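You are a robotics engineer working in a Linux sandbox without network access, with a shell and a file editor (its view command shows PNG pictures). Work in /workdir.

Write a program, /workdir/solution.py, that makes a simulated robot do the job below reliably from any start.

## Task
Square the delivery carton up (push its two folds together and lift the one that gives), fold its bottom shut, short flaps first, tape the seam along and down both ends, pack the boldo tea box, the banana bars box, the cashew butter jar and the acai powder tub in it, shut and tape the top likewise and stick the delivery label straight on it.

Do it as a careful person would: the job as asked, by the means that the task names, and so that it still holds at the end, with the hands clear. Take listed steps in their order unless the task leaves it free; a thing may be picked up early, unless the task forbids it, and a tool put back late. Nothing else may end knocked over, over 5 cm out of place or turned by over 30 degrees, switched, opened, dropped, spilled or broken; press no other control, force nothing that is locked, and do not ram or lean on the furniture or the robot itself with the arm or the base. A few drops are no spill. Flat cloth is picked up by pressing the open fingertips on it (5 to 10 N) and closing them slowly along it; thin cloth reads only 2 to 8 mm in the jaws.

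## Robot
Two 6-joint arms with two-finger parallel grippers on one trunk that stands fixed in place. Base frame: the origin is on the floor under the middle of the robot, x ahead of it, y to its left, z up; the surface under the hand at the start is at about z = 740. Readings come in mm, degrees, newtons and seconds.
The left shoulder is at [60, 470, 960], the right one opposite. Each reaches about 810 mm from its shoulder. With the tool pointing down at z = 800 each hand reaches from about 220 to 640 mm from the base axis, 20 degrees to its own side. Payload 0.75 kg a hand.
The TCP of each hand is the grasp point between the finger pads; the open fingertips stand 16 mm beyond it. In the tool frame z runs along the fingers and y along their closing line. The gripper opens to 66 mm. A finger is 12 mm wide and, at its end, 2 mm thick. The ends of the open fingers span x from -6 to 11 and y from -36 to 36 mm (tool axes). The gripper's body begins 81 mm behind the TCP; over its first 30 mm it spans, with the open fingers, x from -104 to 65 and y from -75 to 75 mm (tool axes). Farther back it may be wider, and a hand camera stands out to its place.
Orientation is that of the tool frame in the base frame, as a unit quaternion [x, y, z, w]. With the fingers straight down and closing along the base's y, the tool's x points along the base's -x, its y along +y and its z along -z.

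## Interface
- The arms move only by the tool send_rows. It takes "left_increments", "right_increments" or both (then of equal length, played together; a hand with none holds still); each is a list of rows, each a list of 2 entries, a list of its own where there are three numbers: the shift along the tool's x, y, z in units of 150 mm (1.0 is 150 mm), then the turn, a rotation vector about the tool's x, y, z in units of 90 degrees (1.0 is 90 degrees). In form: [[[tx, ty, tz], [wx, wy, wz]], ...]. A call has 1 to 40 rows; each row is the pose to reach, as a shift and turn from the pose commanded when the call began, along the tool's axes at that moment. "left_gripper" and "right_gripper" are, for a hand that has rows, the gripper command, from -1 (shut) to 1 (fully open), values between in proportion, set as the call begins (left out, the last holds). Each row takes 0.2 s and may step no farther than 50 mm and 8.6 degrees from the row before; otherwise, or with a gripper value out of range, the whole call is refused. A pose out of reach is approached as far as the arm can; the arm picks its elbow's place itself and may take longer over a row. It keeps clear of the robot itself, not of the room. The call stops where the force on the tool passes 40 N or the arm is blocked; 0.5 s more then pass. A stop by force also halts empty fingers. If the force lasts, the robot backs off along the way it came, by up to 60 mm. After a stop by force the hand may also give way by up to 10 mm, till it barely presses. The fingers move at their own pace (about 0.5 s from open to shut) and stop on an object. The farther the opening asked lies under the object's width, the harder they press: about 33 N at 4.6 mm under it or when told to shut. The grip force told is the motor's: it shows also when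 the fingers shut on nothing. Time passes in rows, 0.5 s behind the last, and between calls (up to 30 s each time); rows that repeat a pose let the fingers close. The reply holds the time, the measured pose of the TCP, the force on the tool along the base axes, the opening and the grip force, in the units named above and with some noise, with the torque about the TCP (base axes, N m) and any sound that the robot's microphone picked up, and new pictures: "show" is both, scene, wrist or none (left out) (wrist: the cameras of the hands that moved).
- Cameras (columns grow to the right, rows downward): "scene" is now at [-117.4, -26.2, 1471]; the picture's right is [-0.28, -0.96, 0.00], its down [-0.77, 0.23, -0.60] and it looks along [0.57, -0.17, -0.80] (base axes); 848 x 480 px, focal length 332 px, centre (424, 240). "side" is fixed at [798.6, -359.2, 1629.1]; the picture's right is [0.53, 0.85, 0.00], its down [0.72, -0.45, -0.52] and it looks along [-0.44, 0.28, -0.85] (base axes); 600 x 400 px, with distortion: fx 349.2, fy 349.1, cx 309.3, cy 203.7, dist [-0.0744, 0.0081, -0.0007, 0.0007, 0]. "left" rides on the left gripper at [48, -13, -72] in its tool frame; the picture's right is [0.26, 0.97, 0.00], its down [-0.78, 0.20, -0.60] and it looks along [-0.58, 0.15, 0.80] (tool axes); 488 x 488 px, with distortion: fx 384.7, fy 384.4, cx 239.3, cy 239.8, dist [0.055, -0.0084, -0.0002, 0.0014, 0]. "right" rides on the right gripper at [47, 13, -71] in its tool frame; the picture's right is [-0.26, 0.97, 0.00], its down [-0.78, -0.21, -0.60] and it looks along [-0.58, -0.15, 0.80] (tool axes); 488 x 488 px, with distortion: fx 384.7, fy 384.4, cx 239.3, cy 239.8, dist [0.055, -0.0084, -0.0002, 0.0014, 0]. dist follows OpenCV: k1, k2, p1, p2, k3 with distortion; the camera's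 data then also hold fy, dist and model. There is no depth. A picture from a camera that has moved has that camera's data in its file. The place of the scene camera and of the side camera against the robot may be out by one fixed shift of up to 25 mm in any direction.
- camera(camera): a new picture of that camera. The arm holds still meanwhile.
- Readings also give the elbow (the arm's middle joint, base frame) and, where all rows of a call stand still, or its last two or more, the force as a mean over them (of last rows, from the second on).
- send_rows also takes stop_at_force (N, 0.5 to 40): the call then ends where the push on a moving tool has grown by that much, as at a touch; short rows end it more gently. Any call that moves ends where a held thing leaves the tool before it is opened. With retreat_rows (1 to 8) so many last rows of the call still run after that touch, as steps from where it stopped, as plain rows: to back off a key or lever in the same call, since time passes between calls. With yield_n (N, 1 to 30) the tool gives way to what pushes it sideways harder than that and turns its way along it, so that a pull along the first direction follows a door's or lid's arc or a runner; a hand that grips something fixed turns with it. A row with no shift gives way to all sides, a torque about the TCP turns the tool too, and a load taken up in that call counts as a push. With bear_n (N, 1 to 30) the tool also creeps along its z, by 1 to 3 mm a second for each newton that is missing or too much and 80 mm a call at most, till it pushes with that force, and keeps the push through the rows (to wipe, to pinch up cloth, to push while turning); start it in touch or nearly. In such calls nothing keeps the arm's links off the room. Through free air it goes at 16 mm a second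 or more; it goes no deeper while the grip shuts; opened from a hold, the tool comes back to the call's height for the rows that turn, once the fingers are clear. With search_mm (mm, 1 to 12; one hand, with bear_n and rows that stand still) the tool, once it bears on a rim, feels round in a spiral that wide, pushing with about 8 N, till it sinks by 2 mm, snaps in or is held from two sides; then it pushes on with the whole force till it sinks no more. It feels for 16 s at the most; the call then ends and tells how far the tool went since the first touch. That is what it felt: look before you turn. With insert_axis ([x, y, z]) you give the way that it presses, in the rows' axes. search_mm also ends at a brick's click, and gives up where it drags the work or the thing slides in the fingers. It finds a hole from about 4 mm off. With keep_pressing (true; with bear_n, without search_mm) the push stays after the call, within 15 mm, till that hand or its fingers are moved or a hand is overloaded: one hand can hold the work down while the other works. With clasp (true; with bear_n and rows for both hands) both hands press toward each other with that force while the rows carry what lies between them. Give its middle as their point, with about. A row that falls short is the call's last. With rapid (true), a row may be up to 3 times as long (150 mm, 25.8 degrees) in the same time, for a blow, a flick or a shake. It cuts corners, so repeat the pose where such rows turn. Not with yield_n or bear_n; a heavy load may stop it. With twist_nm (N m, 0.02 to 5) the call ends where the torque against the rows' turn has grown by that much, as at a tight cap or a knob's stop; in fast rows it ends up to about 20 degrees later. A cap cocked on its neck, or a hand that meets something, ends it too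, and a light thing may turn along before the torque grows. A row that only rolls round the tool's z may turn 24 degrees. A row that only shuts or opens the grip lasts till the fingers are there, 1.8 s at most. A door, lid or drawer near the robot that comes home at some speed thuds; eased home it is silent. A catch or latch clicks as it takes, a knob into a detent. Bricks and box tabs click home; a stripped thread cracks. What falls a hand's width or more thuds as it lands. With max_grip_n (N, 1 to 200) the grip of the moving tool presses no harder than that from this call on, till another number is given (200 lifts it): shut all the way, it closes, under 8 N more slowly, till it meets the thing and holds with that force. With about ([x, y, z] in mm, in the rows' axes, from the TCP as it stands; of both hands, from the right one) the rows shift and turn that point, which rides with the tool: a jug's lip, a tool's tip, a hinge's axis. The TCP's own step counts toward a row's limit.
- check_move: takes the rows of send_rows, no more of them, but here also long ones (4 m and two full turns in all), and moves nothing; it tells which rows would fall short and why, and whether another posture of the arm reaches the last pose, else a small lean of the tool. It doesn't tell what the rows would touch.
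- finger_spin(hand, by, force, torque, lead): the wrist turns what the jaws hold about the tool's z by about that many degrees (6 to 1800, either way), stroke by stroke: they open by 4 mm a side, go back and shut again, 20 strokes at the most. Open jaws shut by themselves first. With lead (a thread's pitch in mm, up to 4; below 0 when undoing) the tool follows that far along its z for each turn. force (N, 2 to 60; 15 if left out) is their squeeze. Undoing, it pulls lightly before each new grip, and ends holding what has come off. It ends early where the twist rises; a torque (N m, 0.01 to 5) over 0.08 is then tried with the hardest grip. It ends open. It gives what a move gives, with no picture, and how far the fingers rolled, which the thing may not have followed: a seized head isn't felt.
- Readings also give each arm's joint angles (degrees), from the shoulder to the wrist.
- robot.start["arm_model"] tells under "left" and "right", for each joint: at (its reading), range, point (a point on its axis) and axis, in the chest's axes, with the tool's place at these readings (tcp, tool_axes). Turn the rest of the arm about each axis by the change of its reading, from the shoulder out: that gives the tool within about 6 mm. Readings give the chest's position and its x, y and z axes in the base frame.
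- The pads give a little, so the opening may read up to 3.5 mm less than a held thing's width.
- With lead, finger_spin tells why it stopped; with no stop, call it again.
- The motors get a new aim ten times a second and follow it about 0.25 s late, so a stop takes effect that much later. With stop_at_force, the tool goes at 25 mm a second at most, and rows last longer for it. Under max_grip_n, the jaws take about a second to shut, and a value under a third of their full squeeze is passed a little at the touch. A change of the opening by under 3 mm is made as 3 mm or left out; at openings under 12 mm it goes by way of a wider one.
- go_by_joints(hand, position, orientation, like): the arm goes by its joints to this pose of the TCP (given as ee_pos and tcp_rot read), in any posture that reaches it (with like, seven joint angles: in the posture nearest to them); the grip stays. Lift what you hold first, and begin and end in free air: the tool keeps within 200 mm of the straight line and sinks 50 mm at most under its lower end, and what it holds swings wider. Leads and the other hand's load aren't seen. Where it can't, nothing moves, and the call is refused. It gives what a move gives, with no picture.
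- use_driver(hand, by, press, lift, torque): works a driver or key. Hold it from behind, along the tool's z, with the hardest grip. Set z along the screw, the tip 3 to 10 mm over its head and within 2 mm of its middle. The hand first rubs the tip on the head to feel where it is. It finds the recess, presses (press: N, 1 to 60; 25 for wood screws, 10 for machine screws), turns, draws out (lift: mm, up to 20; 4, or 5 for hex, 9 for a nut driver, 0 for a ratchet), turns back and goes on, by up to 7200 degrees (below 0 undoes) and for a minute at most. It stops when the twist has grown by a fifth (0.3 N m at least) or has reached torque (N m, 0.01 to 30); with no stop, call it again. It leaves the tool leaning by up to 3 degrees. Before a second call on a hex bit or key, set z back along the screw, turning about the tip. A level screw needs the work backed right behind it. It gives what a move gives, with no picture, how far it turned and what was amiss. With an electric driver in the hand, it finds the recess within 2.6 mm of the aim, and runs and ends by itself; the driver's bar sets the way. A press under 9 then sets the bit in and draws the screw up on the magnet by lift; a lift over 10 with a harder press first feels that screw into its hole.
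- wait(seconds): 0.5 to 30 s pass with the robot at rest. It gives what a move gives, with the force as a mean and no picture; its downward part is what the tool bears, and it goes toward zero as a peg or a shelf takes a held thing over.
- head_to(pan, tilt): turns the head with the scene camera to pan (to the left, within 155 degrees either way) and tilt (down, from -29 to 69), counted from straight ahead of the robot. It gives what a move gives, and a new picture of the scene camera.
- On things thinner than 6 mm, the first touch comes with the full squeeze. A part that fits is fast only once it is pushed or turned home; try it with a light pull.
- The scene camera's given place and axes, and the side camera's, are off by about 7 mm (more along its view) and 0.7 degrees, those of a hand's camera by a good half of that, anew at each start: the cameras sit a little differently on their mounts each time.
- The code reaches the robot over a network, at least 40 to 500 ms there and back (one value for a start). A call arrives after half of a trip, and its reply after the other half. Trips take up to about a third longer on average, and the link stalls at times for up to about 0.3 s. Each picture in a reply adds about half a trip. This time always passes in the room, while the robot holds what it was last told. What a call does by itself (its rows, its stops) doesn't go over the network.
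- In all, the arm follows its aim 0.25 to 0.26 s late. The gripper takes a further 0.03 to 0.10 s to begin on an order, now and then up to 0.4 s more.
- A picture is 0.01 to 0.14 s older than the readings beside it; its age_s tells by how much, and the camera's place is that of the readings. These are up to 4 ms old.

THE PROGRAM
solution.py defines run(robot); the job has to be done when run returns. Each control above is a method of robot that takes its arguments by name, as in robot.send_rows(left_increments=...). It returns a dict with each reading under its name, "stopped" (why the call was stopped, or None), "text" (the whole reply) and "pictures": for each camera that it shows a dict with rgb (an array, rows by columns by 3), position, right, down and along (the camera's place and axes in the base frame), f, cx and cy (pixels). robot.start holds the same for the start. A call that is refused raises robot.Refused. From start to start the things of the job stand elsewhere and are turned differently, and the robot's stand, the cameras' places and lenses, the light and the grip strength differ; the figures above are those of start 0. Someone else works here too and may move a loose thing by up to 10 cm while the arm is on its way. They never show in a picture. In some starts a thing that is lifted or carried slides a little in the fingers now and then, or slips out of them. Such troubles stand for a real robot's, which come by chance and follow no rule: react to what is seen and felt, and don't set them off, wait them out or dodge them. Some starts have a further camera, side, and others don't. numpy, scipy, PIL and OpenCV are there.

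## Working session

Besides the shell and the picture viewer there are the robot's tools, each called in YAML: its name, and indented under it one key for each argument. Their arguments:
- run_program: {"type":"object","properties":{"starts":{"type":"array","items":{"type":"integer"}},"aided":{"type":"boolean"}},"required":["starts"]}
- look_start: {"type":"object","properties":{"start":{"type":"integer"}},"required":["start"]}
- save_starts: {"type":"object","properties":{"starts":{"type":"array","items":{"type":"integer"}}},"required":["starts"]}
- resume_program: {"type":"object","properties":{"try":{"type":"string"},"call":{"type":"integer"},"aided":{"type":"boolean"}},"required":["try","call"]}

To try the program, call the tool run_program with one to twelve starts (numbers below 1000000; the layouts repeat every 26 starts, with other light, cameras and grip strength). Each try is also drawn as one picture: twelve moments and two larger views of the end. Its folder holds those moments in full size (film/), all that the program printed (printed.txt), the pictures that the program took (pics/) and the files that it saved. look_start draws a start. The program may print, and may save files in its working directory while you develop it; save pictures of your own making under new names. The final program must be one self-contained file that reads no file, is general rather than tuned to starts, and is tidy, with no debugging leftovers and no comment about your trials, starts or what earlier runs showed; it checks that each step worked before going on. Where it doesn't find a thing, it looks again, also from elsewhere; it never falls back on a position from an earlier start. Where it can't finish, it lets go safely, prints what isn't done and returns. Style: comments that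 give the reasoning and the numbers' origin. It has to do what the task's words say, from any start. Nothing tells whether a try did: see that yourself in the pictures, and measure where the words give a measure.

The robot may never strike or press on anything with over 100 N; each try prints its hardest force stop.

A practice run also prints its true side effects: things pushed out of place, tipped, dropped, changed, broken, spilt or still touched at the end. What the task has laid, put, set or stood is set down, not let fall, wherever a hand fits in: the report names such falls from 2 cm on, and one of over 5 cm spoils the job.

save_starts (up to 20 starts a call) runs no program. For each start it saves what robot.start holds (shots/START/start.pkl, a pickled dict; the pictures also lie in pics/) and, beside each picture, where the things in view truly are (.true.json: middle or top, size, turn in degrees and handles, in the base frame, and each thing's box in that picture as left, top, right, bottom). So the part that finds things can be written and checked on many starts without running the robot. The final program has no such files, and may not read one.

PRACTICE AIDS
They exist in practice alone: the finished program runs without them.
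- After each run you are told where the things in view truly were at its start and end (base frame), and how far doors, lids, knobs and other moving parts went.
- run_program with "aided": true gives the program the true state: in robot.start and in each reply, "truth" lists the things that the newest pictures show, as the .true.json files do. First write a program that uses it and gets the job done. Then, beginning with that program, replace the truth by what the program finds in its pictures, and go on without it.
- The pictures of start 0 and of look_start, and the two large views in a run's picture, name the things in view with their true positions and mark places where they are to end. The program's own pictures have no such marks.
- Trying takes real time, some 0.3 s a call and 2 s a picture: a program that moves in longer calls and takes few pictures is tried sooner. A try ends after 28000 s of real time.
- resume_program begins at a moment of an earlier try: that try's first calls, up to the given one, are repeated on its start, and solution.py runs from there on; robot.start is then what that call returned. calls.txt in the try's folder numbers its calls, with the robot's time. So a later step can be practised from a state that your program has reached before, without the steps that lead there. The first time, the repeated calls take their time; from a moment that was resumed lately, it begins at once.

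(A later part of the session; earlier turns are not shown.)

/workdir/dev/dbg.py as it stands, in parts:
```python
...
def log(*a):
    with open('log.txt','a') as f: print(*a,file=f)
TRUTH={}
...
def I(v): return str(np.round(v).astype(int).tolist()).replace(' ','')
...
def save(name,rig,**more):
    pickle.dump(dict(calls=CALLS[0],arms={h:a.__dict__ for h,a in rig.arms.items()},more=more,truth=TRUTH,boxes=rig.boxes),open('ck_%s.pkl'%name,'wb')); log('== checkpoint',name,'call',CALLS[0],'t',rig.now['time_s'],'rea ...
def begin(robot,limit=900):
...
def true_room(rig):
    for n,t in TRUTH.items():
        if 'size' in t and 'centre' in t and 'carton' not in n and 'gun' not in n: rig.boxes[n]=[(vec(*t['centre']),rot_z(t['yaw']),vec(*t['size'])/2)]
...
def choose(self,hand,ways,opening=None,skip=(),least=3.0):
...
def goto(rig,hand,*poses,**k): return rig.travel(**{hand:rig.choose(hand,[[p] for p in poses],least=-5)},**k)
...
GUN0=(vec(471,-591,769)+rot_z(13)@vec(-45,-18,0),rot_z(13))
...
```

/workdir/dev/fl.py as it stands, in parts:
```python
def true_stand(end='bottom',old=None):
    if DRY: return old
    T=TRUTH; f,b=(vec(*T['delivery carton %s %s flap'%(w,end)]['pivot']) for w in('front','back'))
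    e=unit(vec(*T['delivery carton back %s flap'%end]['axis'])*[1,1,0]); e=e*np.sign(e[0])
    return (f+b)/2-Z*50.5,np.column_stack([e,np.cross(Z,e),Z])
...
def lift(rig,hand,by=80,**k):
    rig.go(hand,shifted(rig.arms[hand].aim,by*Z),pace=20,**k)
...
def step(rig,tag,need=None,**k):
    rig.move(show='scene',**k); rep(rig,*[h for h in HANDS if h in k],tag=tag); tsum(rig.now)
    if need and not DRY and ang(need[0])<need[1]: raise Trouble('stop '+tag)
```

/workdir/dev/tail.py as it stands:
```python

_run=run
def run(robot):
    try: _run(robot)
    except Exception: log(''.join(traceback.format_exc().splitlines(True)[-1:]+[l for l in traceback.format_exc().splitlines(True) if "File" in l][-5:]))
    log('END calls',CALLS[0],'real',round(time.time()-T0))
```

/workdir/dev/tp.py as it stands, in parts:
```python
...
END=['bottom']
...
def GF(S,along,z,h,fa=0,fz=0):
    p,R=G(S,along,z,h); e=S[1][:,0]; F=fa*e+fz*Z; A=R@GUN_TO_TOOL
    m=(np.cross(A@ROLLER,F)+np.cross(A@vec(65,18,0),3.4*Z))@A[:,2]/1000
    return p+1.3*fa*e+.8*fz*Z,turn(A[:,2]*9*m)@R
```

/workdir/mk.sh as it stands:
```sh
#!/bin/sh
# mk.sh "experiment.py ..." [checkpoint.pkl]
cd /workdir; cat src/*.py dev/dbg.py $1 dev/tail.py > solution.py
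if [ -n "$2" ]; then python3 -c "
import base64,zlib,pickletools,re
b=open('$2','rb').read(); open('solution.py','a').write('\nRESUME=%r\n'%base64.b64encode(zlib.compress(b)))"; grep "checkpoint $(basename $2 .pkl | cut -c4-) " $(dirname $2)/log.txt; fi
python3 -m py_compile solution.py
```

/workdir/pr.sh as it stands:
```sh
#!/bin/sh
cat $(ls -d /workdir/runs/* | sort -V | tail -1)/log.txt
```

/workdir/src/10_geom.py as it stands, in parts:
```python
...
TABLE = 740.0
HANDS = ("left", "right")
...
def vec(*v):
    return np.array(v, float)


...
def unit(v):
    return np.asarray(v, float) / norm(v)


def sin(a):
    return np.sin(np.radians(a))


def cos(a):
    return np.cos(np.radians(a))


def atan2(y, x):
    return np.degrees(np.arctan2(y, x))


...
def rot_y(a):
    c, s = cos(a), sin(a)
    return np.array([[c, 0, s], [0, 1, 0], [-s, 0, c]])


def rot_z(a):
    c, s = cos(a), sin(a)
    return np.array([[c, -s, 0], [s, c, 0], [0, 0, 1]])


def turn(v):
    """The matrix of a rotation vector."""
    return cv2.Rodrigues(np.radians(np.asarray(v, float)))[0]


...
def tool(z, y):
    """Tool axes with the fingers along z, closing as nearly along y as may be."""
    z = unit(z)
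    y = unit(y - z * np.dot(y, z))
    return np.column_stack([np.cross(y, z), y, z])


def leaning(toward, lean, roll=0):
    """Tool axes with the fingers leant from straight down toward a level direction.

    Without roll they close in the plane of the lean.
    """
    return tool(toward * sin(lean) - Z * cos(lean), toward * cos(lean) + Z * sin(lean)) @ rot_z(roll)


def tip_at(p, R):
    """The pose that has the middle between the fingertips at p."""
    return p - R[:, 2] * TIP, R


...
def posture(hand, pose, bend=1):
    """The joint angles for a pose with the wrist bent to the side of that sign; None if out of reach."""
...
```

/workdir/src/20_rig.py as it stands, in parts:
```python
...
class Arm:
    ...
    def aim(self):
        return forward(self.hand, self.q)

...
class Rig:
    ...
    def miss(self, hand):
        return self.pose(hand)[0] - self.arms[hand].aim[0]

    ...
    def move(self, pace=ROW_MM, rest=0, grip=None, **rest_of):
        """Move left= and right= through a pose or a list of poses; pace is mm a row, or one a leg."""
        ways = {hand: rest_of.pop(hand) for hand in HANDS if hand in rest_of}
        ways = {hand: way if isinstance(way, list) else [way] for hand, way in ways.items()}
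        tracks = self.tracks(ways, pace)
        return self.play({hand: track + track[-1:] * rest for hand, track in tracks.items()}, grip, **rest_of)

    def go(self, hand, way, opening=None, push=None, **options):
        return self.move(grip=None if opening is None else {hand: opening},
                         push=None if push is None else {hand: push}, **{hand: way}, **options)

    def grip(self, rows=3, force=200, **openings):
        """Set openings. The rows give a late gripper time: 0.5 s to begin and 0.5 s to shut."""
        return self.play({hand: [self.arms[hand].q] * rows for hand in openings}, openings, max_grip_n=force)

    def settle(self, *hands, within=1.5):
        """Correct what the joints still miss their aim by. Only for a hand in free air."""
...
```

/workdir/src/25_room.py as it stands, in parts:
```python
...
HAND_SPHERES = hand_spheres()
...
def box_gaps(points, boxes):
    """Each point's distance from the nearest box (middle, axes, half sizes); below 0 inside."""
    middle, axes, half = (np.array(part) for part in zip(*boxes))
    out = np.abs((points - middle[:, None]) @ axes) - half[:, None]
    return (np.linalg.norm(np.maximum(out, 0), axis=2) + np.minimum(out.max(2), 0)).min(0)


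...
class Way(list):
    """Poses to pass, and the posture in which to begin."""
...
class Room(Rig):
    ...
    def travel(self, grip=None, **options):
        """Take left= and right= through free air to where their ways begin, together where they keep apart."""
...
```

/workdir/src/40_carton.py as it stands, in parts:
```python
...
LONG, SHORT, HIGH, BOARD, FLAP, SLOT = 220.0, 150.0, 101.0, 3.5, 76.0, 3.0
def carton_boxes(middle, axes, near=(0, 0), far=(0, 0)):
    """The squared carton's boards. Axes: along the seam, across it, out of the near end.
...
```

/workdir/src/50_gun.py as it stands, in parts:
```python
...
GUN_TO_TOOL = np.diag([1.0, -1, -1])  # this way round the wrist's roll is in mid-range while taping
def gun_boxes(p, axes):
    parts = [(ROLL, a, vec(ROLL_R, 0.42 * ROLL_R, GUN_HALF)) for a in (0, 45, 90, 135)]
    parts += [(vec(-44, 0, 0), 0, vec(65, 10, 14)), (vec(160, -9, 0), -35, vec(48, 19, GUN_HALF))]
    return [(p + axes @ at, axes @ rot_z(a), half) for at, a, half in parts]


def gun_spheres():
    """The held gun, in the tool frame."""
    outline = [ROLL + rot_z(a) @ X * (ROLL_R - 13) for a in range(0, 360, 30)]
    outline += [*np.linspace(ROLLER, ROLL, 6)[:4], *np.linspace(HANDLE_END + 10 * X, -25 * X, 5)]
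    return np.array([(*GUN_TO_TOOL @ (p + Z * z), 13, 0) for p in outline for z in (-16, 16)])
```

View /workdir/v/a.png

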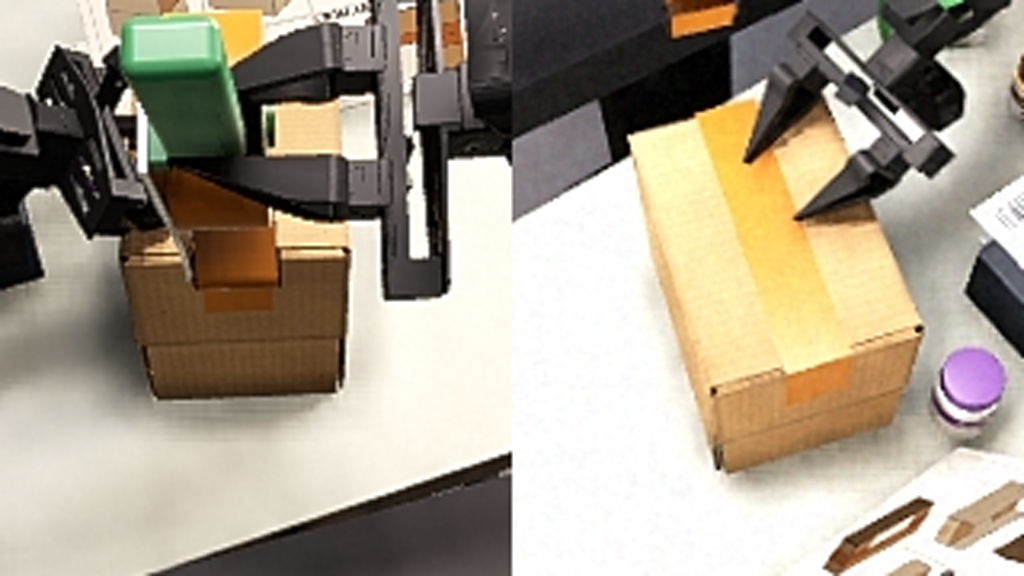

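```bash
cd /workdir && cat dev/lay.py dev/vis.py
```

```text
import json,glob,sys,numpy as np,cv2
sys.path.insert(0,'dev'); from vis import *
ims=[]
for s in range(26):
    c=load(f'shots/{s}/pics/000_scene.png'); k=6.5
    a=top(c,740,(100,850),(-850,600),k); a=(a*.6+90).astype(np.uint8); T={}
    for f in glob.glob(f'shots/{s}/pics/*.true.json'):
        for t in json.load(open(f))['things']: T[t['name']]=t
    px=lambda p:(int((600-p[1])/k),int((850-p[0])/k))
    def box(c,sz,yaw,col):
        R=np.array([[np.cos(np.radians(yaw)),np.sin(np.radians(yaw))],[-np.sin(np.radians(yaw)),np.cos(np.radians(yaw))]])
        cv2.polylines(a,[np.array([px(np.array(c[:2])+np.array([i*sz[0]/2,j*sz[1]/2])@R) for i,j in((1,1),(1,-1),(-1,-1),(-1,1))])],True,col,1)
    for n,t in T.items():
        if 'size' in t and 'centre' in t and 'carton' not in n: box(t['centre'],t['size'],t['yaw'],(0,0,255) if 'lab' in n or 'leaf' in n else (255,0,0))
    for x in(200,400,600):
        for y in(-400,-200,0,200,400): cv2.circle(a,px((x,y)),1,(0,0,0) if y else (0,160,0),-1)
    cv2.putText(a,str(s),(2,12),0,.45,(255,0,255),1); ims.append(np.pad(a,((1,1),(1,1),(0,0))))
cv2.imwrite('v/a.png',cv2.resize(grid(ims,4),None,fx=1.6,fy=1.6))
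import cv2,json,numpy as np
def load(path):
    c=json.load(open(path[:-4]+'.json'))
    for k in('position','right','down','along'): c[k]=np.array(c[k],float)
    c['rgb']=cv2.imread(path)[:,:,::-1].copy(); return c
def proj(c,P):
    d=np.asarray(P,float)-c['position']; z=d@c['along']; x=d@c['right']/z; y=d@c['down']/z
    if 'dist' in c:
        k1,k2,p1,p2,k3=c['dist']; r2=x*x+y*y; s=1+k1*r2+k2*r2*r2+k3*r2**3
        x,y=x*s+2*p1*x*y+p2*(r2+2*x*x),y*s+p1*(r2+2*y*y)+2*p2*x*y
    return np.stack([c['cx']+c['f']*x,c['cy']+c.get('fy',c['f'])*y],-1)
def top(c,z=740,x=(100,900),y=(-900,700),s=2.5):
    X,Y=np.meshgrid(np.arange(x[1],x[0],-s),np.arange(y[1],y[0],-s),indexing='ij')
    uv=proj(c,np.stack([X,Y,X*0+z],-1)).astype(np.float32)
    return cv2.remap(c['rgb'][:,:,::-1].copy(),uv[...,0],uv[...,1],cv2.INTER_CUBIC)
def grid(ims,n):
    h=max(i.shape[0] for i in ims); w=max(i.shape[1] for i in ims)
    ims=[np.pad(i,((0,h-i.shape[0]),(0,w-i.shape[1]),(0,0))) for i in ims]
    while len(ims)%n: ims.append(ims[0]*0)
    return np.vstack([np.hstack(ims[i:i+n]) for i in range(0,len(ims),n)])
```

```bash
cd /workdir && python3 dev/lay.py
```

```text
(no output)
```

View /workdir/v/a.png

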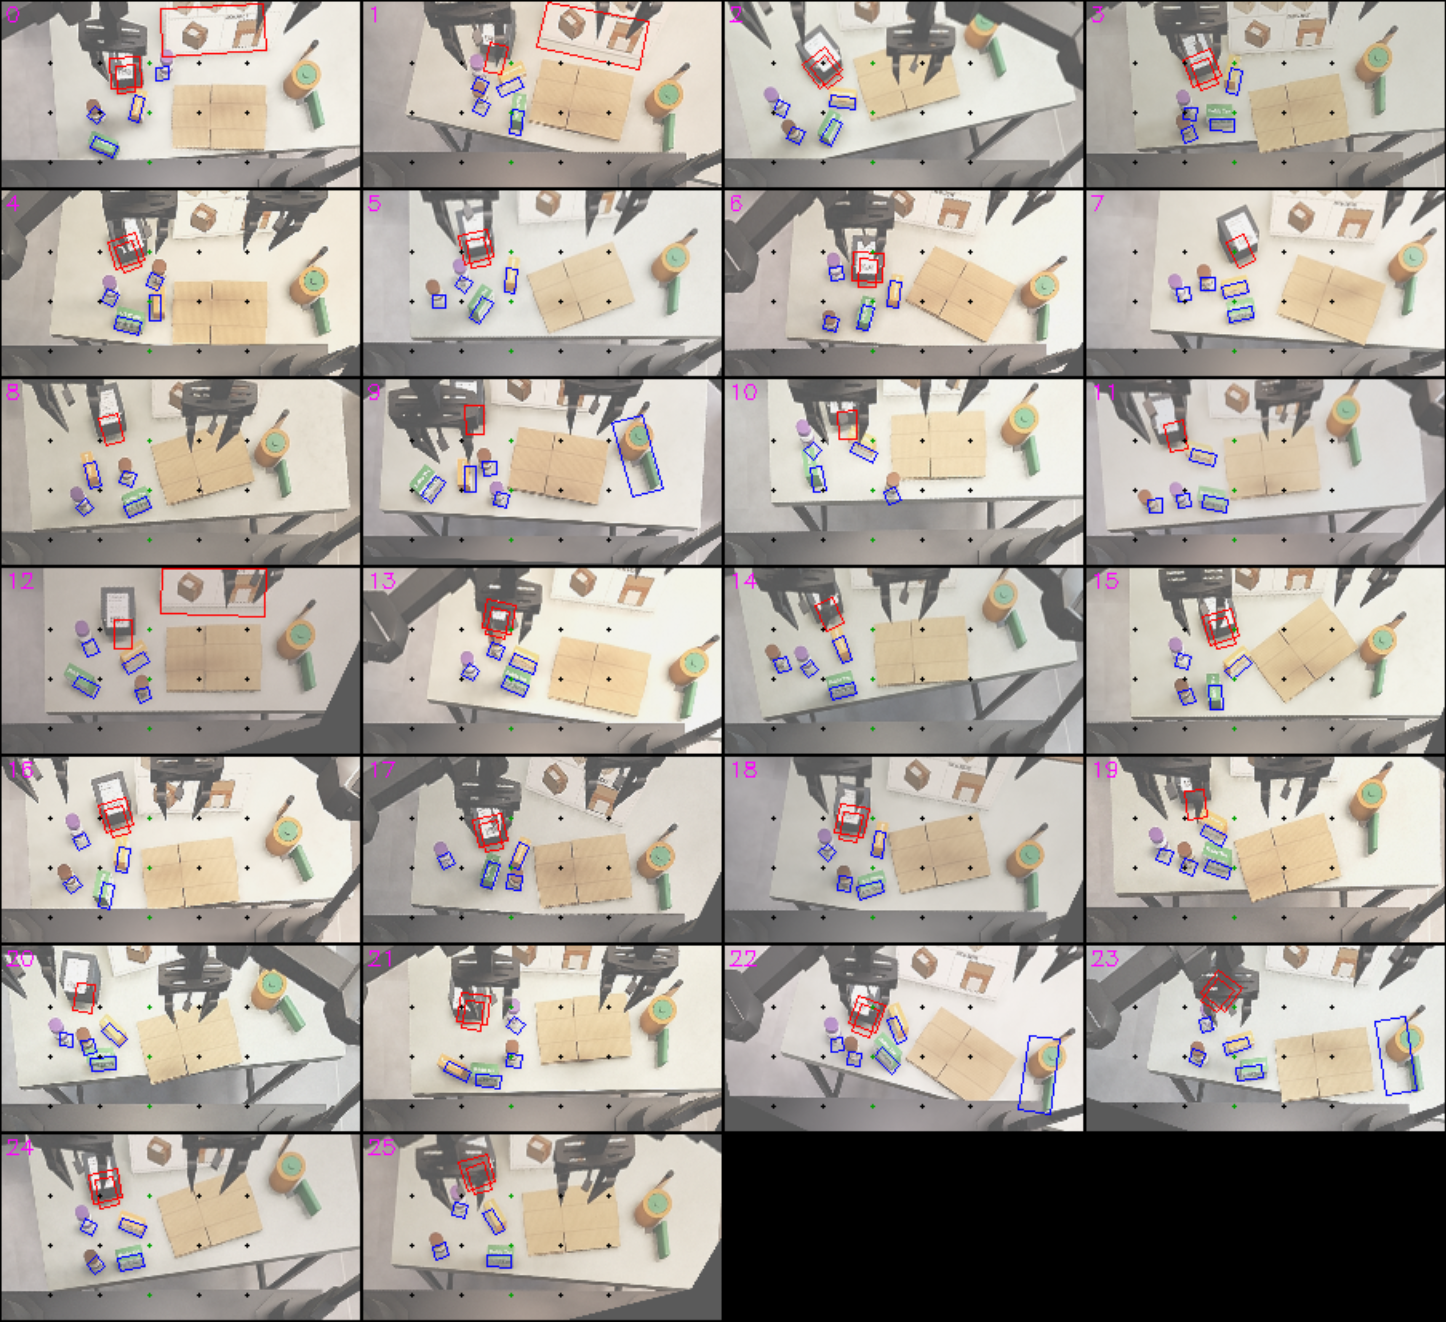

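```bash
cd /workdir
cat > /tmp/p.py <<'E'
import glob
exec(''.join(open(f).read() for f in sorted(glob.glob('/workdir/src/*.py'))))
from scipy.optimize import differential_evolution as de
np.set_printoptions(precision=1,suppress=True)
for spread in(0,-15):
  B=[b for k,b in enumerate(carton_boxes(vec(0,0,HIGH/2-BOARD),np.eye(3),near=(0,spread))) if k%3!=2]
  def gap(p,R,op):
    S=HAND_SPHERES; P=p+(S[:,:3]+S[:,4:]*Y*op/2)@R.T
    return min((box_gaps(P+Z*z,B)-S[:,3]).min() for z in(0,30,60,90))
  for name,L,W,H,d in(('tea',100,50,60,16),('banana',100,45,42,14)):
    def f(x,show=0):
        lam,s,tau,psi,a,y=x
        O=rot_z(psi)@rot_y(-tau); piv=vec(a,y,3)
        R=O@leaning(Y,lam,90); R=R if R[1,0]<0 else R@rot_z(180)
        tip=piv+O@vec(W/2,s,H-d); C=np.array([piv+rot_z(psi)@vec(i*W,j*L/2,0) for i in(0,1) for j in(-1,1)])
        g=[gap(*tip_at(tip,R),W+12),75-np.abs(C[:,1]).max(),110-C[:,0].max(),C[:,0].min()-30]
        if show: print(spread,name,'lean,s,tilt,yaw,a,y',x,vec(*g))
        return -min(g)
    f(de(f,[(0,45),(-20,20),(0,25),(-15,15),(30,60),(-25,25)],seed=0,maxiter=25,popsize=10,polish=False).x,1)
  for name,W,H,d in(('jar',54,66,14),):
    def f(x,show=0):
        lam,psi,y=x; R=rot_z(psi)@leaning(Y,lam,90); R=R if (rot_z(-psi)@R)[1,0]<0 else R@rot_z(180)
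        g=[gap(*tip_at(vec(0,y,H-d+3)+R[:,2]*vec(1,1,0)*5,R),W+10),75-y-27,2*y-54]
        if show: print(spread,name,'lean,yaw,y',x,vec(*g))
        return -min(g)
    for r in((-30,30),(60,120),(150,210)): f(de(f,[(0,45),r,(27,48)],seed=0,maxiter=15,popsize=10,polish=False).x,1)
E
python3 /tmp/p.py
```

```text
0 tea lean,s,tilt,yaw,a,y [26.5 18.7 17.7 -4.6 46.6 18.9] [ 6.4  6.3  9.6 12.6]
0 banana lean,s,tilt,yaw,a,y [  6.9 -12.7  16.3   0.2  37.3 -19.3] [ 2.1  5.7 27.6  7.2]
0 jar lean,yaw,y [22.8 29.3 33.9] [13.8 14.1 13.8]
0 jar lean,yaw,y [20.4 89.7 36.1] [-7.  11.9 18.1]
0 jar lean,yaw,y [  0.4 180.1  43.5] [ 2.7  4.5 33.1]
-15 tea lean,s,tilt,yaw,a,y [21.  18.7 19.5 -1.5 45.6 12.6] [11.7 12.4 13.1 14.3]
-15 banana lean,s,tilt,yaw,a,y [26.6 18.1 22.6 -5.1 52.3 18.3] [ 6.5  6.9  8.5 17.8]
-15 jar lean,yaw,y [22.7 -5.7 34. ] [15.3 14.  14. ]
-15 jar lean,yaw,y [33.9 61.1 29.5] [ 4.8 18.5  5. ]
-15 jar lean,yaw,y [  7.2 180.2  47.2] [-0.6  0.8 40.3]
```

```bash
cd /workdir && cat >> dev/tp.py <<'E'
def put_gun(rig):
    g,G=GUN0; R=G@GUN_TO_TOOL
    w=Way([(g+Z*z,R) for z in(60,1)],posture('right',(g+Z*60,R))); rig.travel(right=w); rig.settle('right')
    rig.go('right',w[1],pace=12); rig.arms['right'].load=0; rig.held['right']=np.zeros((0,5)); rig.grip(right=45); rig.go('right',(g+90*Z,R))
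    rig.boxes['gun']=gun_boxes(g,G)
E
cat > dev/e30.py <<'E'
def clasp_ways(side,path,c=15):
    ways=[]
    for beta,t0,t1,roll in itertools.product((0,20,-20),(20,30,10),(18,26),(0,180)):
        w=[]
        for k,(M,A,u,off) in enumerate(path):
            out=A[:,1]*side; line=turn(out*beta)@A[:,0]; t=np.interp(u,(0,1),(t0,-t1))
            R=turn(line*t*side)@tool(-out,line)@rot_z(roll)
            w.append(tip_at(M-A[:,2]*c+out*(SHORT/2+BOARD+off+5*abs(sin(t))),R))
        ways.append(w)
    return ways
def turn_over(rig,S,goal,az):
    M,A=S; az0=atan2(A[1,0],A[0,0]); end=vec(*goal,TABLE+BOARD+HIGH/2)
    for sense in(1,-1):
        def at(u,z,off=0,v=None):
            v=u if v is None else v; p=M+(end-M)*v; p[2]=z
            return p,rot_z(az0+(az-az0)*v)@rot_y(180*u*sense),u,off
        path=[at(0,M[2],25),at(0,M[2]),at(0,M[2]+25)]+[at(u,945) for u in np.linspace(.1,1,7)]+[at(1,end[2]+25),at(1,end[2]),at(1,end[2],25)]
        try: W={h:rig.choose(h,clasp_ways(s,path),66,('carton','flap0','flap1','flap2','flap3','left','right')) for h,s in(('left',1),('right',-1))}; break
        except Trouble: pass
    L,R=W['left'],W['right']; rig.travel(left=L,right=R,grip=dict(left=66,right=66)); rig.settle(*HANDS)
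    n=A[:,1]; f=dict(left=-14*n,right=14*n)
    rig.move(left=L[1],right=R[1],pace=8)
    for a,b,pace in((1,3,8),(3,6,25),(6,10,25),(10,11,25),(11,12,6)):
        step(rig,'k%d'%a,left=L[a:b],right=R[a:b],pace=pace,push=f); log('   aim',I(path[b-1][0]))
        if not DRY and a==1 and TRUTH['delivery carton inside']['top'][2]<925: return
    rig.move(left=L[11],right=R[11]); step(rig,'off',left=L[12],right=R[12],pace=10)
    return end,rot_z(az)
def run(robot):
    rig,m=begin(robot,1800); S=m['S']; rig.held['right']=gun_spheres(); E=LONG/2+BOARD; true_room(rig)
    b=lambda h:9.5*-cos(h)+30.5*sin(h)
    rig.go('right',[GF(S,-E-b(h),-55,h,3) for h in(42,50,58,62)],pace=8)
    rig.go('right',[GF(S,-E-50,-60,55),GF(S,-E-50,60,55)],pace=20); lift(rig,'left',30); goto(rig,'left',tip_at(S[0]+vec(0,220,130),leaning(-Y,50,90)))
    put_gun(rig); save('taped',rig,S=S)
    S=turn_over(rig,S,(440,-220),-14); save('up',rig,S=S)
E
./mk.sh "dev/fl.py dev/tp.py dev/e30.py" runs/057_start0/ck_down.pkl && ./dry.py
```

```text
== checkpoint down call 90 t 209.8 real 72
  chose left [0] of 1 gap 132 [  29.   20.   86. -127.  -58.  -85.]
== checkpoint taped call 100 t 23.8 real 0
  gaps left 0 of 36 []
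[array([  33.,   60.,   56.,   79.,   65., -110.]), array([  35.,   62.,   52.,   79.,   64., -108.]), array([  35.,   59.,   52.,   77.,   64., -105.]), array([ 35.,  60.,  43.,  78.,  72., -80.]), array([ 36.,  65.,  38.,  86.,  75., -56.]), array([ 37.,  64.,  43.,  94.,  72., -36.]), array([ 39.,  60.,  51., 100.,  66., -15.]), array([41., 57., 54., 99., 58., 14.]), array([42., 57., 47., 86., 55., 53.]), 'x', 'x', 'x', 'x']
  gaps left 0 of 36 []
[array([  33.,   60.,   56.,   79.,   65., -110.]), array([  35.,   62.,   52.,   79.,   64., -108.]), array([  35.,   59.,   52.,   77.,   64., -105.]), array([  36.,   53.,   57.,   84.,   60., -124.]), array([  37.,   56.,   57.,   95.,   59., -158.]), 'x', 'x', 'x', 'x', 'x', 'x', 'x', 'x']
UnboundLocalError: cannot access local variable 'W' where it is not associated with a value
  File "solution.py", line 830, in run
  File "solution.py", line 826, in run
  File "solution.py", line 812, in turn_over

END calls 100 real 0
```

```bash
cd /workdir && sed -i 's/v=u if v is None else v;/v=min(1,3*u);/; s/(440,-220),-14)/(440,-200),0)/; s/(0,20,-20),(20,30,10)/(0,20,-20,35,-35),(20,30,10)/' dev/e30.py; ./mk.sh "dev/fl.py dev/tp.py dev/e30.py" runs/057_start0/ck_down.pkl && ./dry.py
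```

```text
== checkpoint down call 90 t 209.8 real 72
  chose left [0] of 1 gap 132 [  29.   20.   86. -127.  -58.  -85.]
== checkpoint taped call 100 t 23.8 real 0
  chose left [6] of 60 gap 14 [  34.   58.   54.   66.   63. -101.]
  chose right [0] of 60 gap 35 [   7.   28.  127.  -79.  -63. -154.]
   aim [454,-130,892]
   aim [440,-200,945]
   aim [440,-200,945]
   aim [440,-200,819]
   aim [440,-200,794]
== checkpoint up call 114 t 64.0 real 2
END calls 114 real 2
```

resume_program:
  try: "057_start0"
  call: 90
  aided: true

```text
start 0: the program ran to its end; ended at 262 s after 20 calls; force stops 0; side effects: ord carton is still touched; ord carton back is still touched; picture: runs/058_start0/film.png
truly, at the start (base frame, mm): boldo tea box middle [259.0, 185.0, 770.0], turned 67.0 degrees; delivery carton inside top [339.0, -188.0, 818.0], turned -92.0 degrees; banana bars box middle [415.0, 50.0, 761.0], turned -15.0 degrees; cashew butter jar middle [389.0, 217.0, 773.0], turned 52.0 degrees; acai powder tub middle [558.0, -55.0, 777.0], turned 93.0 degrees; delivery label middle [535.0, 95.0, 815.0], turned -87.0 degrees; label feeder middle [561.0, 96.0, 777.0], turned -87.0 degrees; delivery carton back wall middle [379.0, -339.0, 751.0], turned to 178.0 degrees (shut 90.0, open 0.0); delivery carton back top flap middle [467.0, -342.0, 751.0], turned to 0.0 degrees (shut 90.0, open 0.0); delivery carton back bottom flap middle [290.0, -336.0, 751.0], turned to 0.0 degrees (shut 90.0, open 0.0); delivery carton left bottom flap middle [300.0, -152.0, 748.0], turned to 0.0 degrees (shut 90.0, open 0.0); delivery carton left wall middle [385.0, -154.0, 748.0], turned to 2.0 degrees (shut 90.0, open 0.0); delivery carton front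 top flap middle [472.0, -193.0, 742.0], turned to 0.0 degrees (shut 90.0, open 0.0); delivery carton front bottom flap middle [295.0, -187.0, 742.0], turned to 0.0 degrees (shut 90.0, open 0.0); delivery carton left top flap middle [470.0, -157.0, 748.0], turned to 0.0 degrees (shut 90.0, open 0.0); leaflet middle [736.0, -259.0, 873.0], turned -87.0 degrees
truly, at the end (base frame, mm): delivery carton middle [472.0, -56.0, 866.0], turned 165.0 degrees; boldo tea box middle [259.0, 185.0, 770.0], turned 67.0 degrees; delivery carton inside top [453.0, -130.0, 911.0], turned 165.0 degrees; banana bars box middle [428.0, 299.0, 761.0], turned -15.0 degrees; cashew butter jar middle [389.0, 217.0, 773.0], turned 52.0 degrees; acai powder tub middle [600.0, -35.0, 777.0], turned 92.0 degrees; delivery label middle [535.0, 95.0, 815.0], turned -87.0 degrees; delivery carton back wall middle [434.0, -205.0, 866.0], turned to 89.7 degrees (shut 90.0, open 0.0); delivery carton front bottom flap middle [463.0, -93.0, 917.0], turned to 90.3 degrees (shut 90.0, open 0.0); delivery carton back bottom flap middle [444.0, -168.0, 917.0], turned to 90.3 degrees (shut 90.0, open 0.0); delivery carton back top flap middle [434.0, -205.0, 778.0], turned to 0.6 degrees (shut 90.0, open 0.0); delivery carton left bottom flap middle [524.0, -150.0, 913.0], turned to 90.0 degrees (shut 90.0, open 0.0); delivery carton right bottom flap middle [382.0, -112.0, 913.0], turned to 90.0 degrees (shut 90.0, open 0.0); delivery carton left wall middle [561.0, -159.0, 866.0], turned to 90.3 degrees (shut 90.0, open 0.0); delivery carton right wall middle [345.0, -102.0, 866.0], turned to 90.3 degrees (shut 90.0, open 0.0); delivery carton left top flap middle [561.0, -159.0, 782.0], turned to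 -0.0 degrees (shut 90.0, open 0.0)
truly, parts that move: delivery carton back wall turns from 90 (shut) to 0 (open) degrees: 178 at the start, 89.7 to 178 on the way, 89.7 at the end; delivery carton back top flap turns from 90 (shut) to 0 (open) degrees: 0 at the start, 0 to 0.6 on the way, 0.6 at the end; delivery carton back bottom flap turns from 90 (shut) to 0 (open) degrees: 0 at the start, 0 to 90.3 on the way, 90.3 at the end; delivery carton left bottom flap turns from 90 (shut) to 0 (open) degrees: 0 at the start, 0 to 90 on the way, 90 at the end; delivery carton left wall turns from 90 (shut) to 0 (open) degrees: 2 at the start, 2 to 90.3 on the way, 90.3 at the end; delivery carton front top flap turns from 90 (shut) to 0 (open) degrees: 0 at the start, 0 to 0 on the way, 0 at the end; delivery carton front bottom flap turns from 90 (shut) to 0 (open) degrees: 0 at the start, 0 to 90.3 on the way, 90.3 at the end; delivery carton left top flap turns from 90 (shut) to 0 (open) degrees: 0 at the start, 0 to 0 on the way, -0 at the end
```

```bash
cd /workdir && ./pr.sh
```

```text
  ! 91 send_rows ['heard: snap'] None
== checkpoint taped call 102 t 234.3 real 137
  k1 L #110 t262 miss [2,0,5] F [18,-5,-6] o 65.7
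  k1 R #110 t262 miss [-1,1,0] F [6,-6,-8] o 65.7
  TRUE  in[453, -130, 911] y165 C[472, -56, 866] y165 tilt90 W=90 B:l90,r90,f90,b90 T:l0,r?,f?,b0 
   aim [454,-130,892]
== checkpoint up call 110 t 262.4 real 183
END calls 110 real 183
```

```bash
cd /workdir && tail -9 runs/058_start0/calls.txt; python3 - <<'E'
import cv2,glob,numpy as np
fs=sorted(glob.glob('/workdir/runs/058_start0/film/*')); print(fs[-3:])
a=[cv2.resize(cv2.imread(f)[120:360,260:600],None,fx=2,fy=2,interpolation=cv2.INTER_CUBIC) for f in(fs[-2],fs[-1])]
cv2.imwrite('/workdir/v/a.png',np.hstack(a))
E
```

```text
102 234.3 s send_rows
103 238.7 s send_rows
104 239.9 s go_by_joints
105 245.4 s send_rows
106 252.7 s send_rows
107 253.9 s go_by_joints
108 259.3 s send_rows
109 260.7 s send_rows
110 262.4 s send_rows
['/workdir/runs/058_start0/film/09_262s.png', '/workdir/runs/058_start0/film/10_262s.png', '/workdir/runs/058_start0/film/11_262s.png']
```

View /workdir/v/a.png

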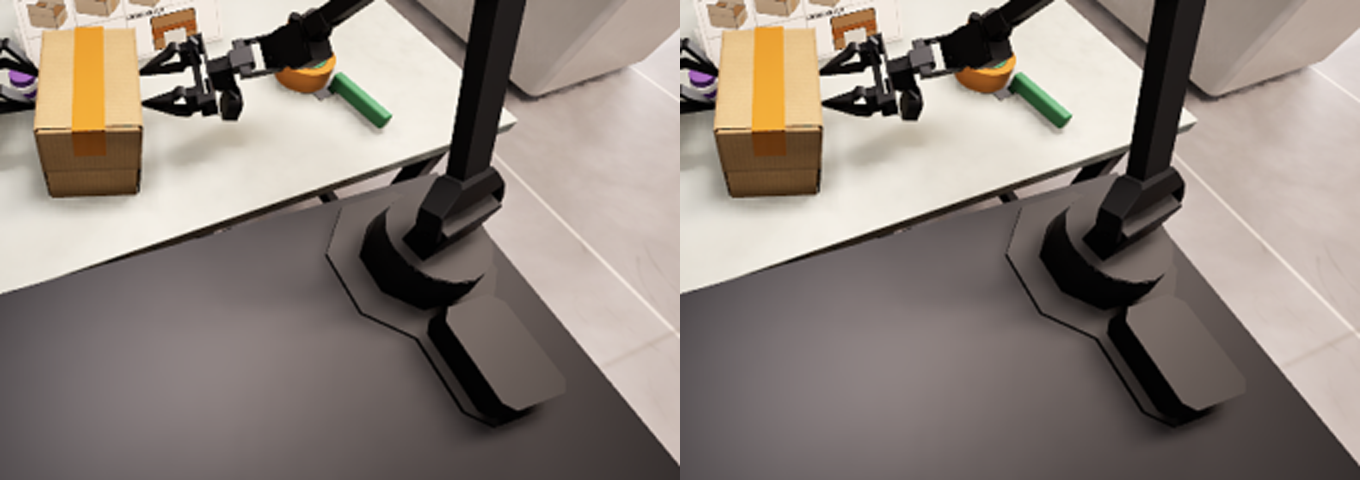

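```bash
cd /workdir && cat > dev/e31.py <<'E'
def run(robot):
    rig,m=begin(robot,1800); M,A=true_stand(old=(vec(453,-130,866),rot_z(-14))); n=A[:,1]
    def P(h,t,z,off=0):
        side=1 if h=='left' else -1; out=n*side; R=turn(A[:,0]*t*side)@tool(-out,rig.arms[h].aim[1][:,1])
        return tip_at(M+Z*(z-15)+out*(SHORT/2+BOARD+off+5*abs(sin(t))),R)
    for t,f in((20,14),(20,28),(10,14),(3,14),(3,28)):
        F=dict(left=-f*n,right=f*n)
        rig.move(**{h:[P(h,t,0,6),P(h,t,0)] for h in HANDS}); a=[vec(*rig.now[h+'_ft_force']) for h in HANDS]
        rig.move(**{h:P(h,t,0) for h in HANDS},push=F,rest=3); log('t',t,'f',f,'dF',[I(A.T@(rig.now[h+'_ft_force']-b)) for h,b in zip(HANDS,a)],[I(A.T@rig.miss(h)) for h in HANDS])
        step(rig,'',**{h:P(h,t,20) for h in HANDS},push=F,pace=8)
        rig.move(**{h:P(h,t,0) for h in HANDS},push=F,pace=8)
E
./mk.sh "dev/fl.py dev/tp.py dev/e31.py" runs/058_start0/ck_up.pkl && ./dry.py | tail -3
```

```text
== checkpoint up call 110 t 262.4 real 183

END calls 122 real 0
```

resume_program:
  try: "058_start0"
  call: 110
  aided: true

```text
start 0: the program ran to its end; ended at 278 s after 12 calls; force stops 0; side effects: ord carton is still touched; ord carton back is still touched; picture: runs/059_start0/film.png
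truly, at the start (base frame, mm): boldo tea box middle [259.0, 185.0, 770.0], turned 67.0 degrees; delivery carton inside top [339.0, -188.0, 818.0], turned -92.0 degrees; banana bars box middle [415.0, 50.0, 761.0], turned -15.0 degrees; cashew butter jar middle [389.0, 217.0, 773.0], turned 52.0 degrees; acai powder tub middle [558.0, -55.0, 777.0], turned 93.0 degrees; delivery label middle [535.0, 95.0, 815.0], turned -87.0 degrees; label feeder middle [561.0, 96.0, 777.0], turned -87.0 degrees; delivery carton back wall middle [379.0, -339.0, 751.0], turned to 178.0 degrees (shut 90.0, open 0.0); delivery carton back top flap middle [467.0, -342.0, 751.0], turned to 0.0 degrees (shut 90.0, open 0.0); delivery carton back bottom flap middle [290.0, -336.0, 751.0], turned to 0.0 degrees (shut 90.0, open 0.0); delivery carton left bottom flap middle [300.0, -152.0, 748.0], turned to 0.0 degrees (shut 90.0, open 0.0); delivery carton left wall middle [385.0, -154.0, 748.0], turned to 2.0 degrees (shut 90.0, open 0.0); delivery carton front top flap middle [472.0, -193.0, 742.0], turned to 0.0 degrees (shut 90.0, open 0.0); delivery carton front bottom flap middle [295.0, -187.0, 742.0], turned to 0.0 degrees (shut 90.0, open 0.0); delivery carton left top flap middle [470.0, -157.0, 748.0], turned to 0.0 degrees (shut 90.0, open 0.0); leaflet middle [736.0, -259.0, 873.0], turned -87.0 degrees
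truly, at the end (base frame, mm): delivery carton middle [470.0, -57.0, 866.0], turned 165.0 degrees; boldo tea box middle [259.0, 185.0, 770.0], turned 67.0 degrees; delivery carton inside top [451.0, -131.0, 912.0], turned 165.0 degrees; banana bars box middle [428.0, 299.0, 761.0], turned -15.0 degrees; cashew butter jar middle [389.0, 217.0, 773.0], turned 52.0 degrees; acai powder tub middle [600.0, -35.0, 777.0], turned 92.0 degrees; delivery label middle [535.0, 95.0, 815.0], turned -87.0 degrees; delivery carton back wall middle [432.0, -206.0, 868.0], turned to 89.7 degrees (shut 90.0, open 0.0); delivery carton front bottom flap middle [461.0, -94.0, 917.0], turned to 90.3 degrees (shut 90.0, open 0.0); delivery carton back top flap middle [432.0, -207.0, 779.0], turned to 0.6 degrees (shut 90.0, open 0.0); delivery carton back bottom flap middle [442.0, -169.0, 918.0], turned to 90.2 degrees (shut 90.0, open 0.0); delivery carton left bottom flap middle [523.0, -150.0, 914.0], turned to 90.0 degrees (shut 90.0, open 0.0); delivery carton right bottom flap middle [380.0, -112.0, 914.0], turned to 89.9 degrees (shut 90.0, open 0.0); delivery carton left wall middle [559.0, -160.0, 867.0], turned to 90.3 degrees (shut 90.0, open 0.0); delivery carton right wall middle [343.0, -103.0, 867.0], turned to 90.3 degrees (shut 90.0, open 0.0); delivery carton left top flap middle [559.0, -161.0, 782.0], turned to -0.0 degrees (shut 90.0, open 0.0)
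truly, parts that move: delivery carton back wall turns from 90 (shut) to 0 (open) degrees: 178 at the start, 89.7 to 178 on the way, 89.7 at the end; delivery carton back top flap turns from 90 (shut) to 0 (open) degrees: 0 at the start, 0 to 0.6 on the way, 0.6 at the end; delivery carton back bottom flap turns from 90 (shut) to 0 (open) degrees: 0 at the start, 0 to 90.3 on the way, 90.2 at the end; delivery carton left bottom flap turns from 90 (shut) to 0 (open) degrees: 0 at the start, 0 to 90 on the way, 90 at the end; delivery carton left wall turns from 90 (shut) to 0 (open) degrees: 2 at the start, 2 to 90.3 on the way, 90.3 at the end; delivery carton front top flap turns from 90 (shut) to 0 (open) degrees: 0 at the start, 0 to 1.8 on the way, 1.8 at the end; delivery carton front bottom flap turns from 90 (shut) to 0 (open) degrees: 0 at the start, 0 to 90.3 on the way, 90.3 at the end; delivery carton left top flap turns from 90 (shut) to 0 (open) degrees: 0 at the start, 0 to 0 on the way, -0 at the end
```

```bash
cd /workdir && ./pr.sh | cut -c1-90
```

```text
t 20 f 14 dF ['[17,0,-2]', '[0,-7,-2]'] ['[0,0,0]', '[1,0,0]']
   L #113 t266 miss [-1,1,0] F [15,-3,-8] o 65.7
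   R #113 t266 miss [0,0,1] F [6,-5,-9] o 65.7
  TRUE  in[453, -131, 911] y165 C[472, -57, 866] y165 tilt90 W=90 B:l90,r90,f90,b90 T:l0,r
t 20 f 28 dF ['[2,14,0]', '[2,-14,-4]'] ['[1,0,0]', '[1,0,0]']
   L #117 t272 miss [-1,1,0] F [21,2,-8] o 65.7
   R #117 t272 miss [2,0,3] F [4,-12,-7] o 65.7
  TRUE  in[453, -129, 914] y165 C[472, -57, 866] y165 tilt88 W=90 B:l90,r90,f90,b90 T:l0,r
t 10 f 14 dF ['[-2,9,0]', '[0,-8,-2]'] ['[2,0,5]', '[0,0,0]']
   L #121 t277 miss [-1,1,-1] F [19,-4,-10] o 65.8
   R #121 t277 miss [-2,2,0] F [5,-6,-10] o 65.7
  TRUE  in[450, -128, 928] y166 C[468, -55, 880] y166 tilt88 W=90 B:l90,r89,f90,b90 T:l?,r
<run_path>.Trouble: out of reach: left [478. -33. 852.] from [  34.   67.   52.   93.   69
  File "solution.py", line 807, in run
  File "solution.py", line 800, in run
  File "solution.py", line 346, in move
  File "solution.py", line 335, in tracks

END calls 122 real 146
```

```bash
cd /workdir
cat > dev/e30.py <<'E'
def clasp_ways(side,path,c=12):
    ways=[]
    for t0,t1,d0,d1,roll in itertools.product((15,),(20,),(0,-12,12,-24,24),(0,-12,12,-24,24),(0,180)):
        w=[]
        for M,A,u,off in path:
            d=np.interp(u,(0,1),(d0,d1)); t=np.interp(u,(0,1),(t0,-t1)); B=A@rot_z(90-90*side)
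            line=B@vec(cos(45+d),sin(45+d),0); R=turn(line*t)@tool(np.cross(line,B[:,2]),line)@rot_z(roll)
            w.append(tip_at(M+B@vec(-LONG/2-BOARD+33*cos(45+d),SHORT/2+BOARD-33*sin(45+d),-c)-off*R[:,2],R))
        ways.append(w)
    return ways
def turn_over(rig,S,goal,az):
    M,A=S; az0=atan2(A[1,0],A[0,0]); end=vec(*goal,TABLE+BOARD+HIGH/2)
    for sense in(1,-1):
        def at(u,z,off=0):
            p=M+(end-M)*u; p[2]=z
            return p,rot_y(180*u*sense)@rot_z(az0+(-az-az0)*u),u,off
        path=[at(0,M[2],45),at(0,M[2]),at(0,M[2]+25)]+[at(u,955) for u in np.linspace(.1,1,7)]+[at(1,end[2]+25),at(1,end[2]),at(1,end[2],45)]
        try: W={h:rig.choose(h,clasp_ways(s,path),66,('carton','flap0','flap1','flap2','flap3','left','right')) for h,s in(('left',1),('right',-1))}; break
        except Trouble: pass
    L,R=W['left'],W['right']; rig.travel(left=L,right=R,grip=dict(left=66,right=66)); rig.settle(*HANDS)
    rig.move(left=L[1],right=R[1],pace=10)
    for a,b,pace in((1,2,8),(2,3,8),(3,5,25),(5,7,25),(7,10,25),(10,11,25),(11,12,6)):
        n=unit(L[b-1][0]-R[b-1][0]); f=dict(left=-14*n,right=14*n)
        step(rig,'k%d'%a,left=L[a:b],right=R[a:b],pace=pace,push=f); log('   aim',I(path[b-1][0]))
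        if not DRY and a==2 and TRUTH['delivery carton inside']['top'][2]<925: return
    rig.move(left=L[11],right=R[11]); step(rig,'off',left=L[12],right=R[12],pace=10)
    return end,rot_z(az)
def run(robot):
    rig,m=begin(robot,1800); S=m['S']
    S=turn_over(rig,S,(450,-220),35); save('up',rig,S=S)
E
./mk.sh "dev/fl.py dev/tp.py dev/e30.py" runs/058_start0/ck_taped.pkl && ./dry.py
```

```text
== checkpoint taped call 102 t 234.3 real 137
  chose left [37] of 50 gap 12 [  41.   36.  108.  -56.  -51. -150.]
  chose right [31] of 50 gap 32 [   0.   47.   84. -105.  -85. -131.]
   aim [454,-130,866]
   aim [454,-130,892]
   aim [453,-153,955]
   aim [452,-180,955]
   aim [450,-220,955]
   aim [450,-220,819]
   aim [450,-220,794]
== checkpoint up call 116 t 35.800000000000004 real 1
END calls 116 real 1
```

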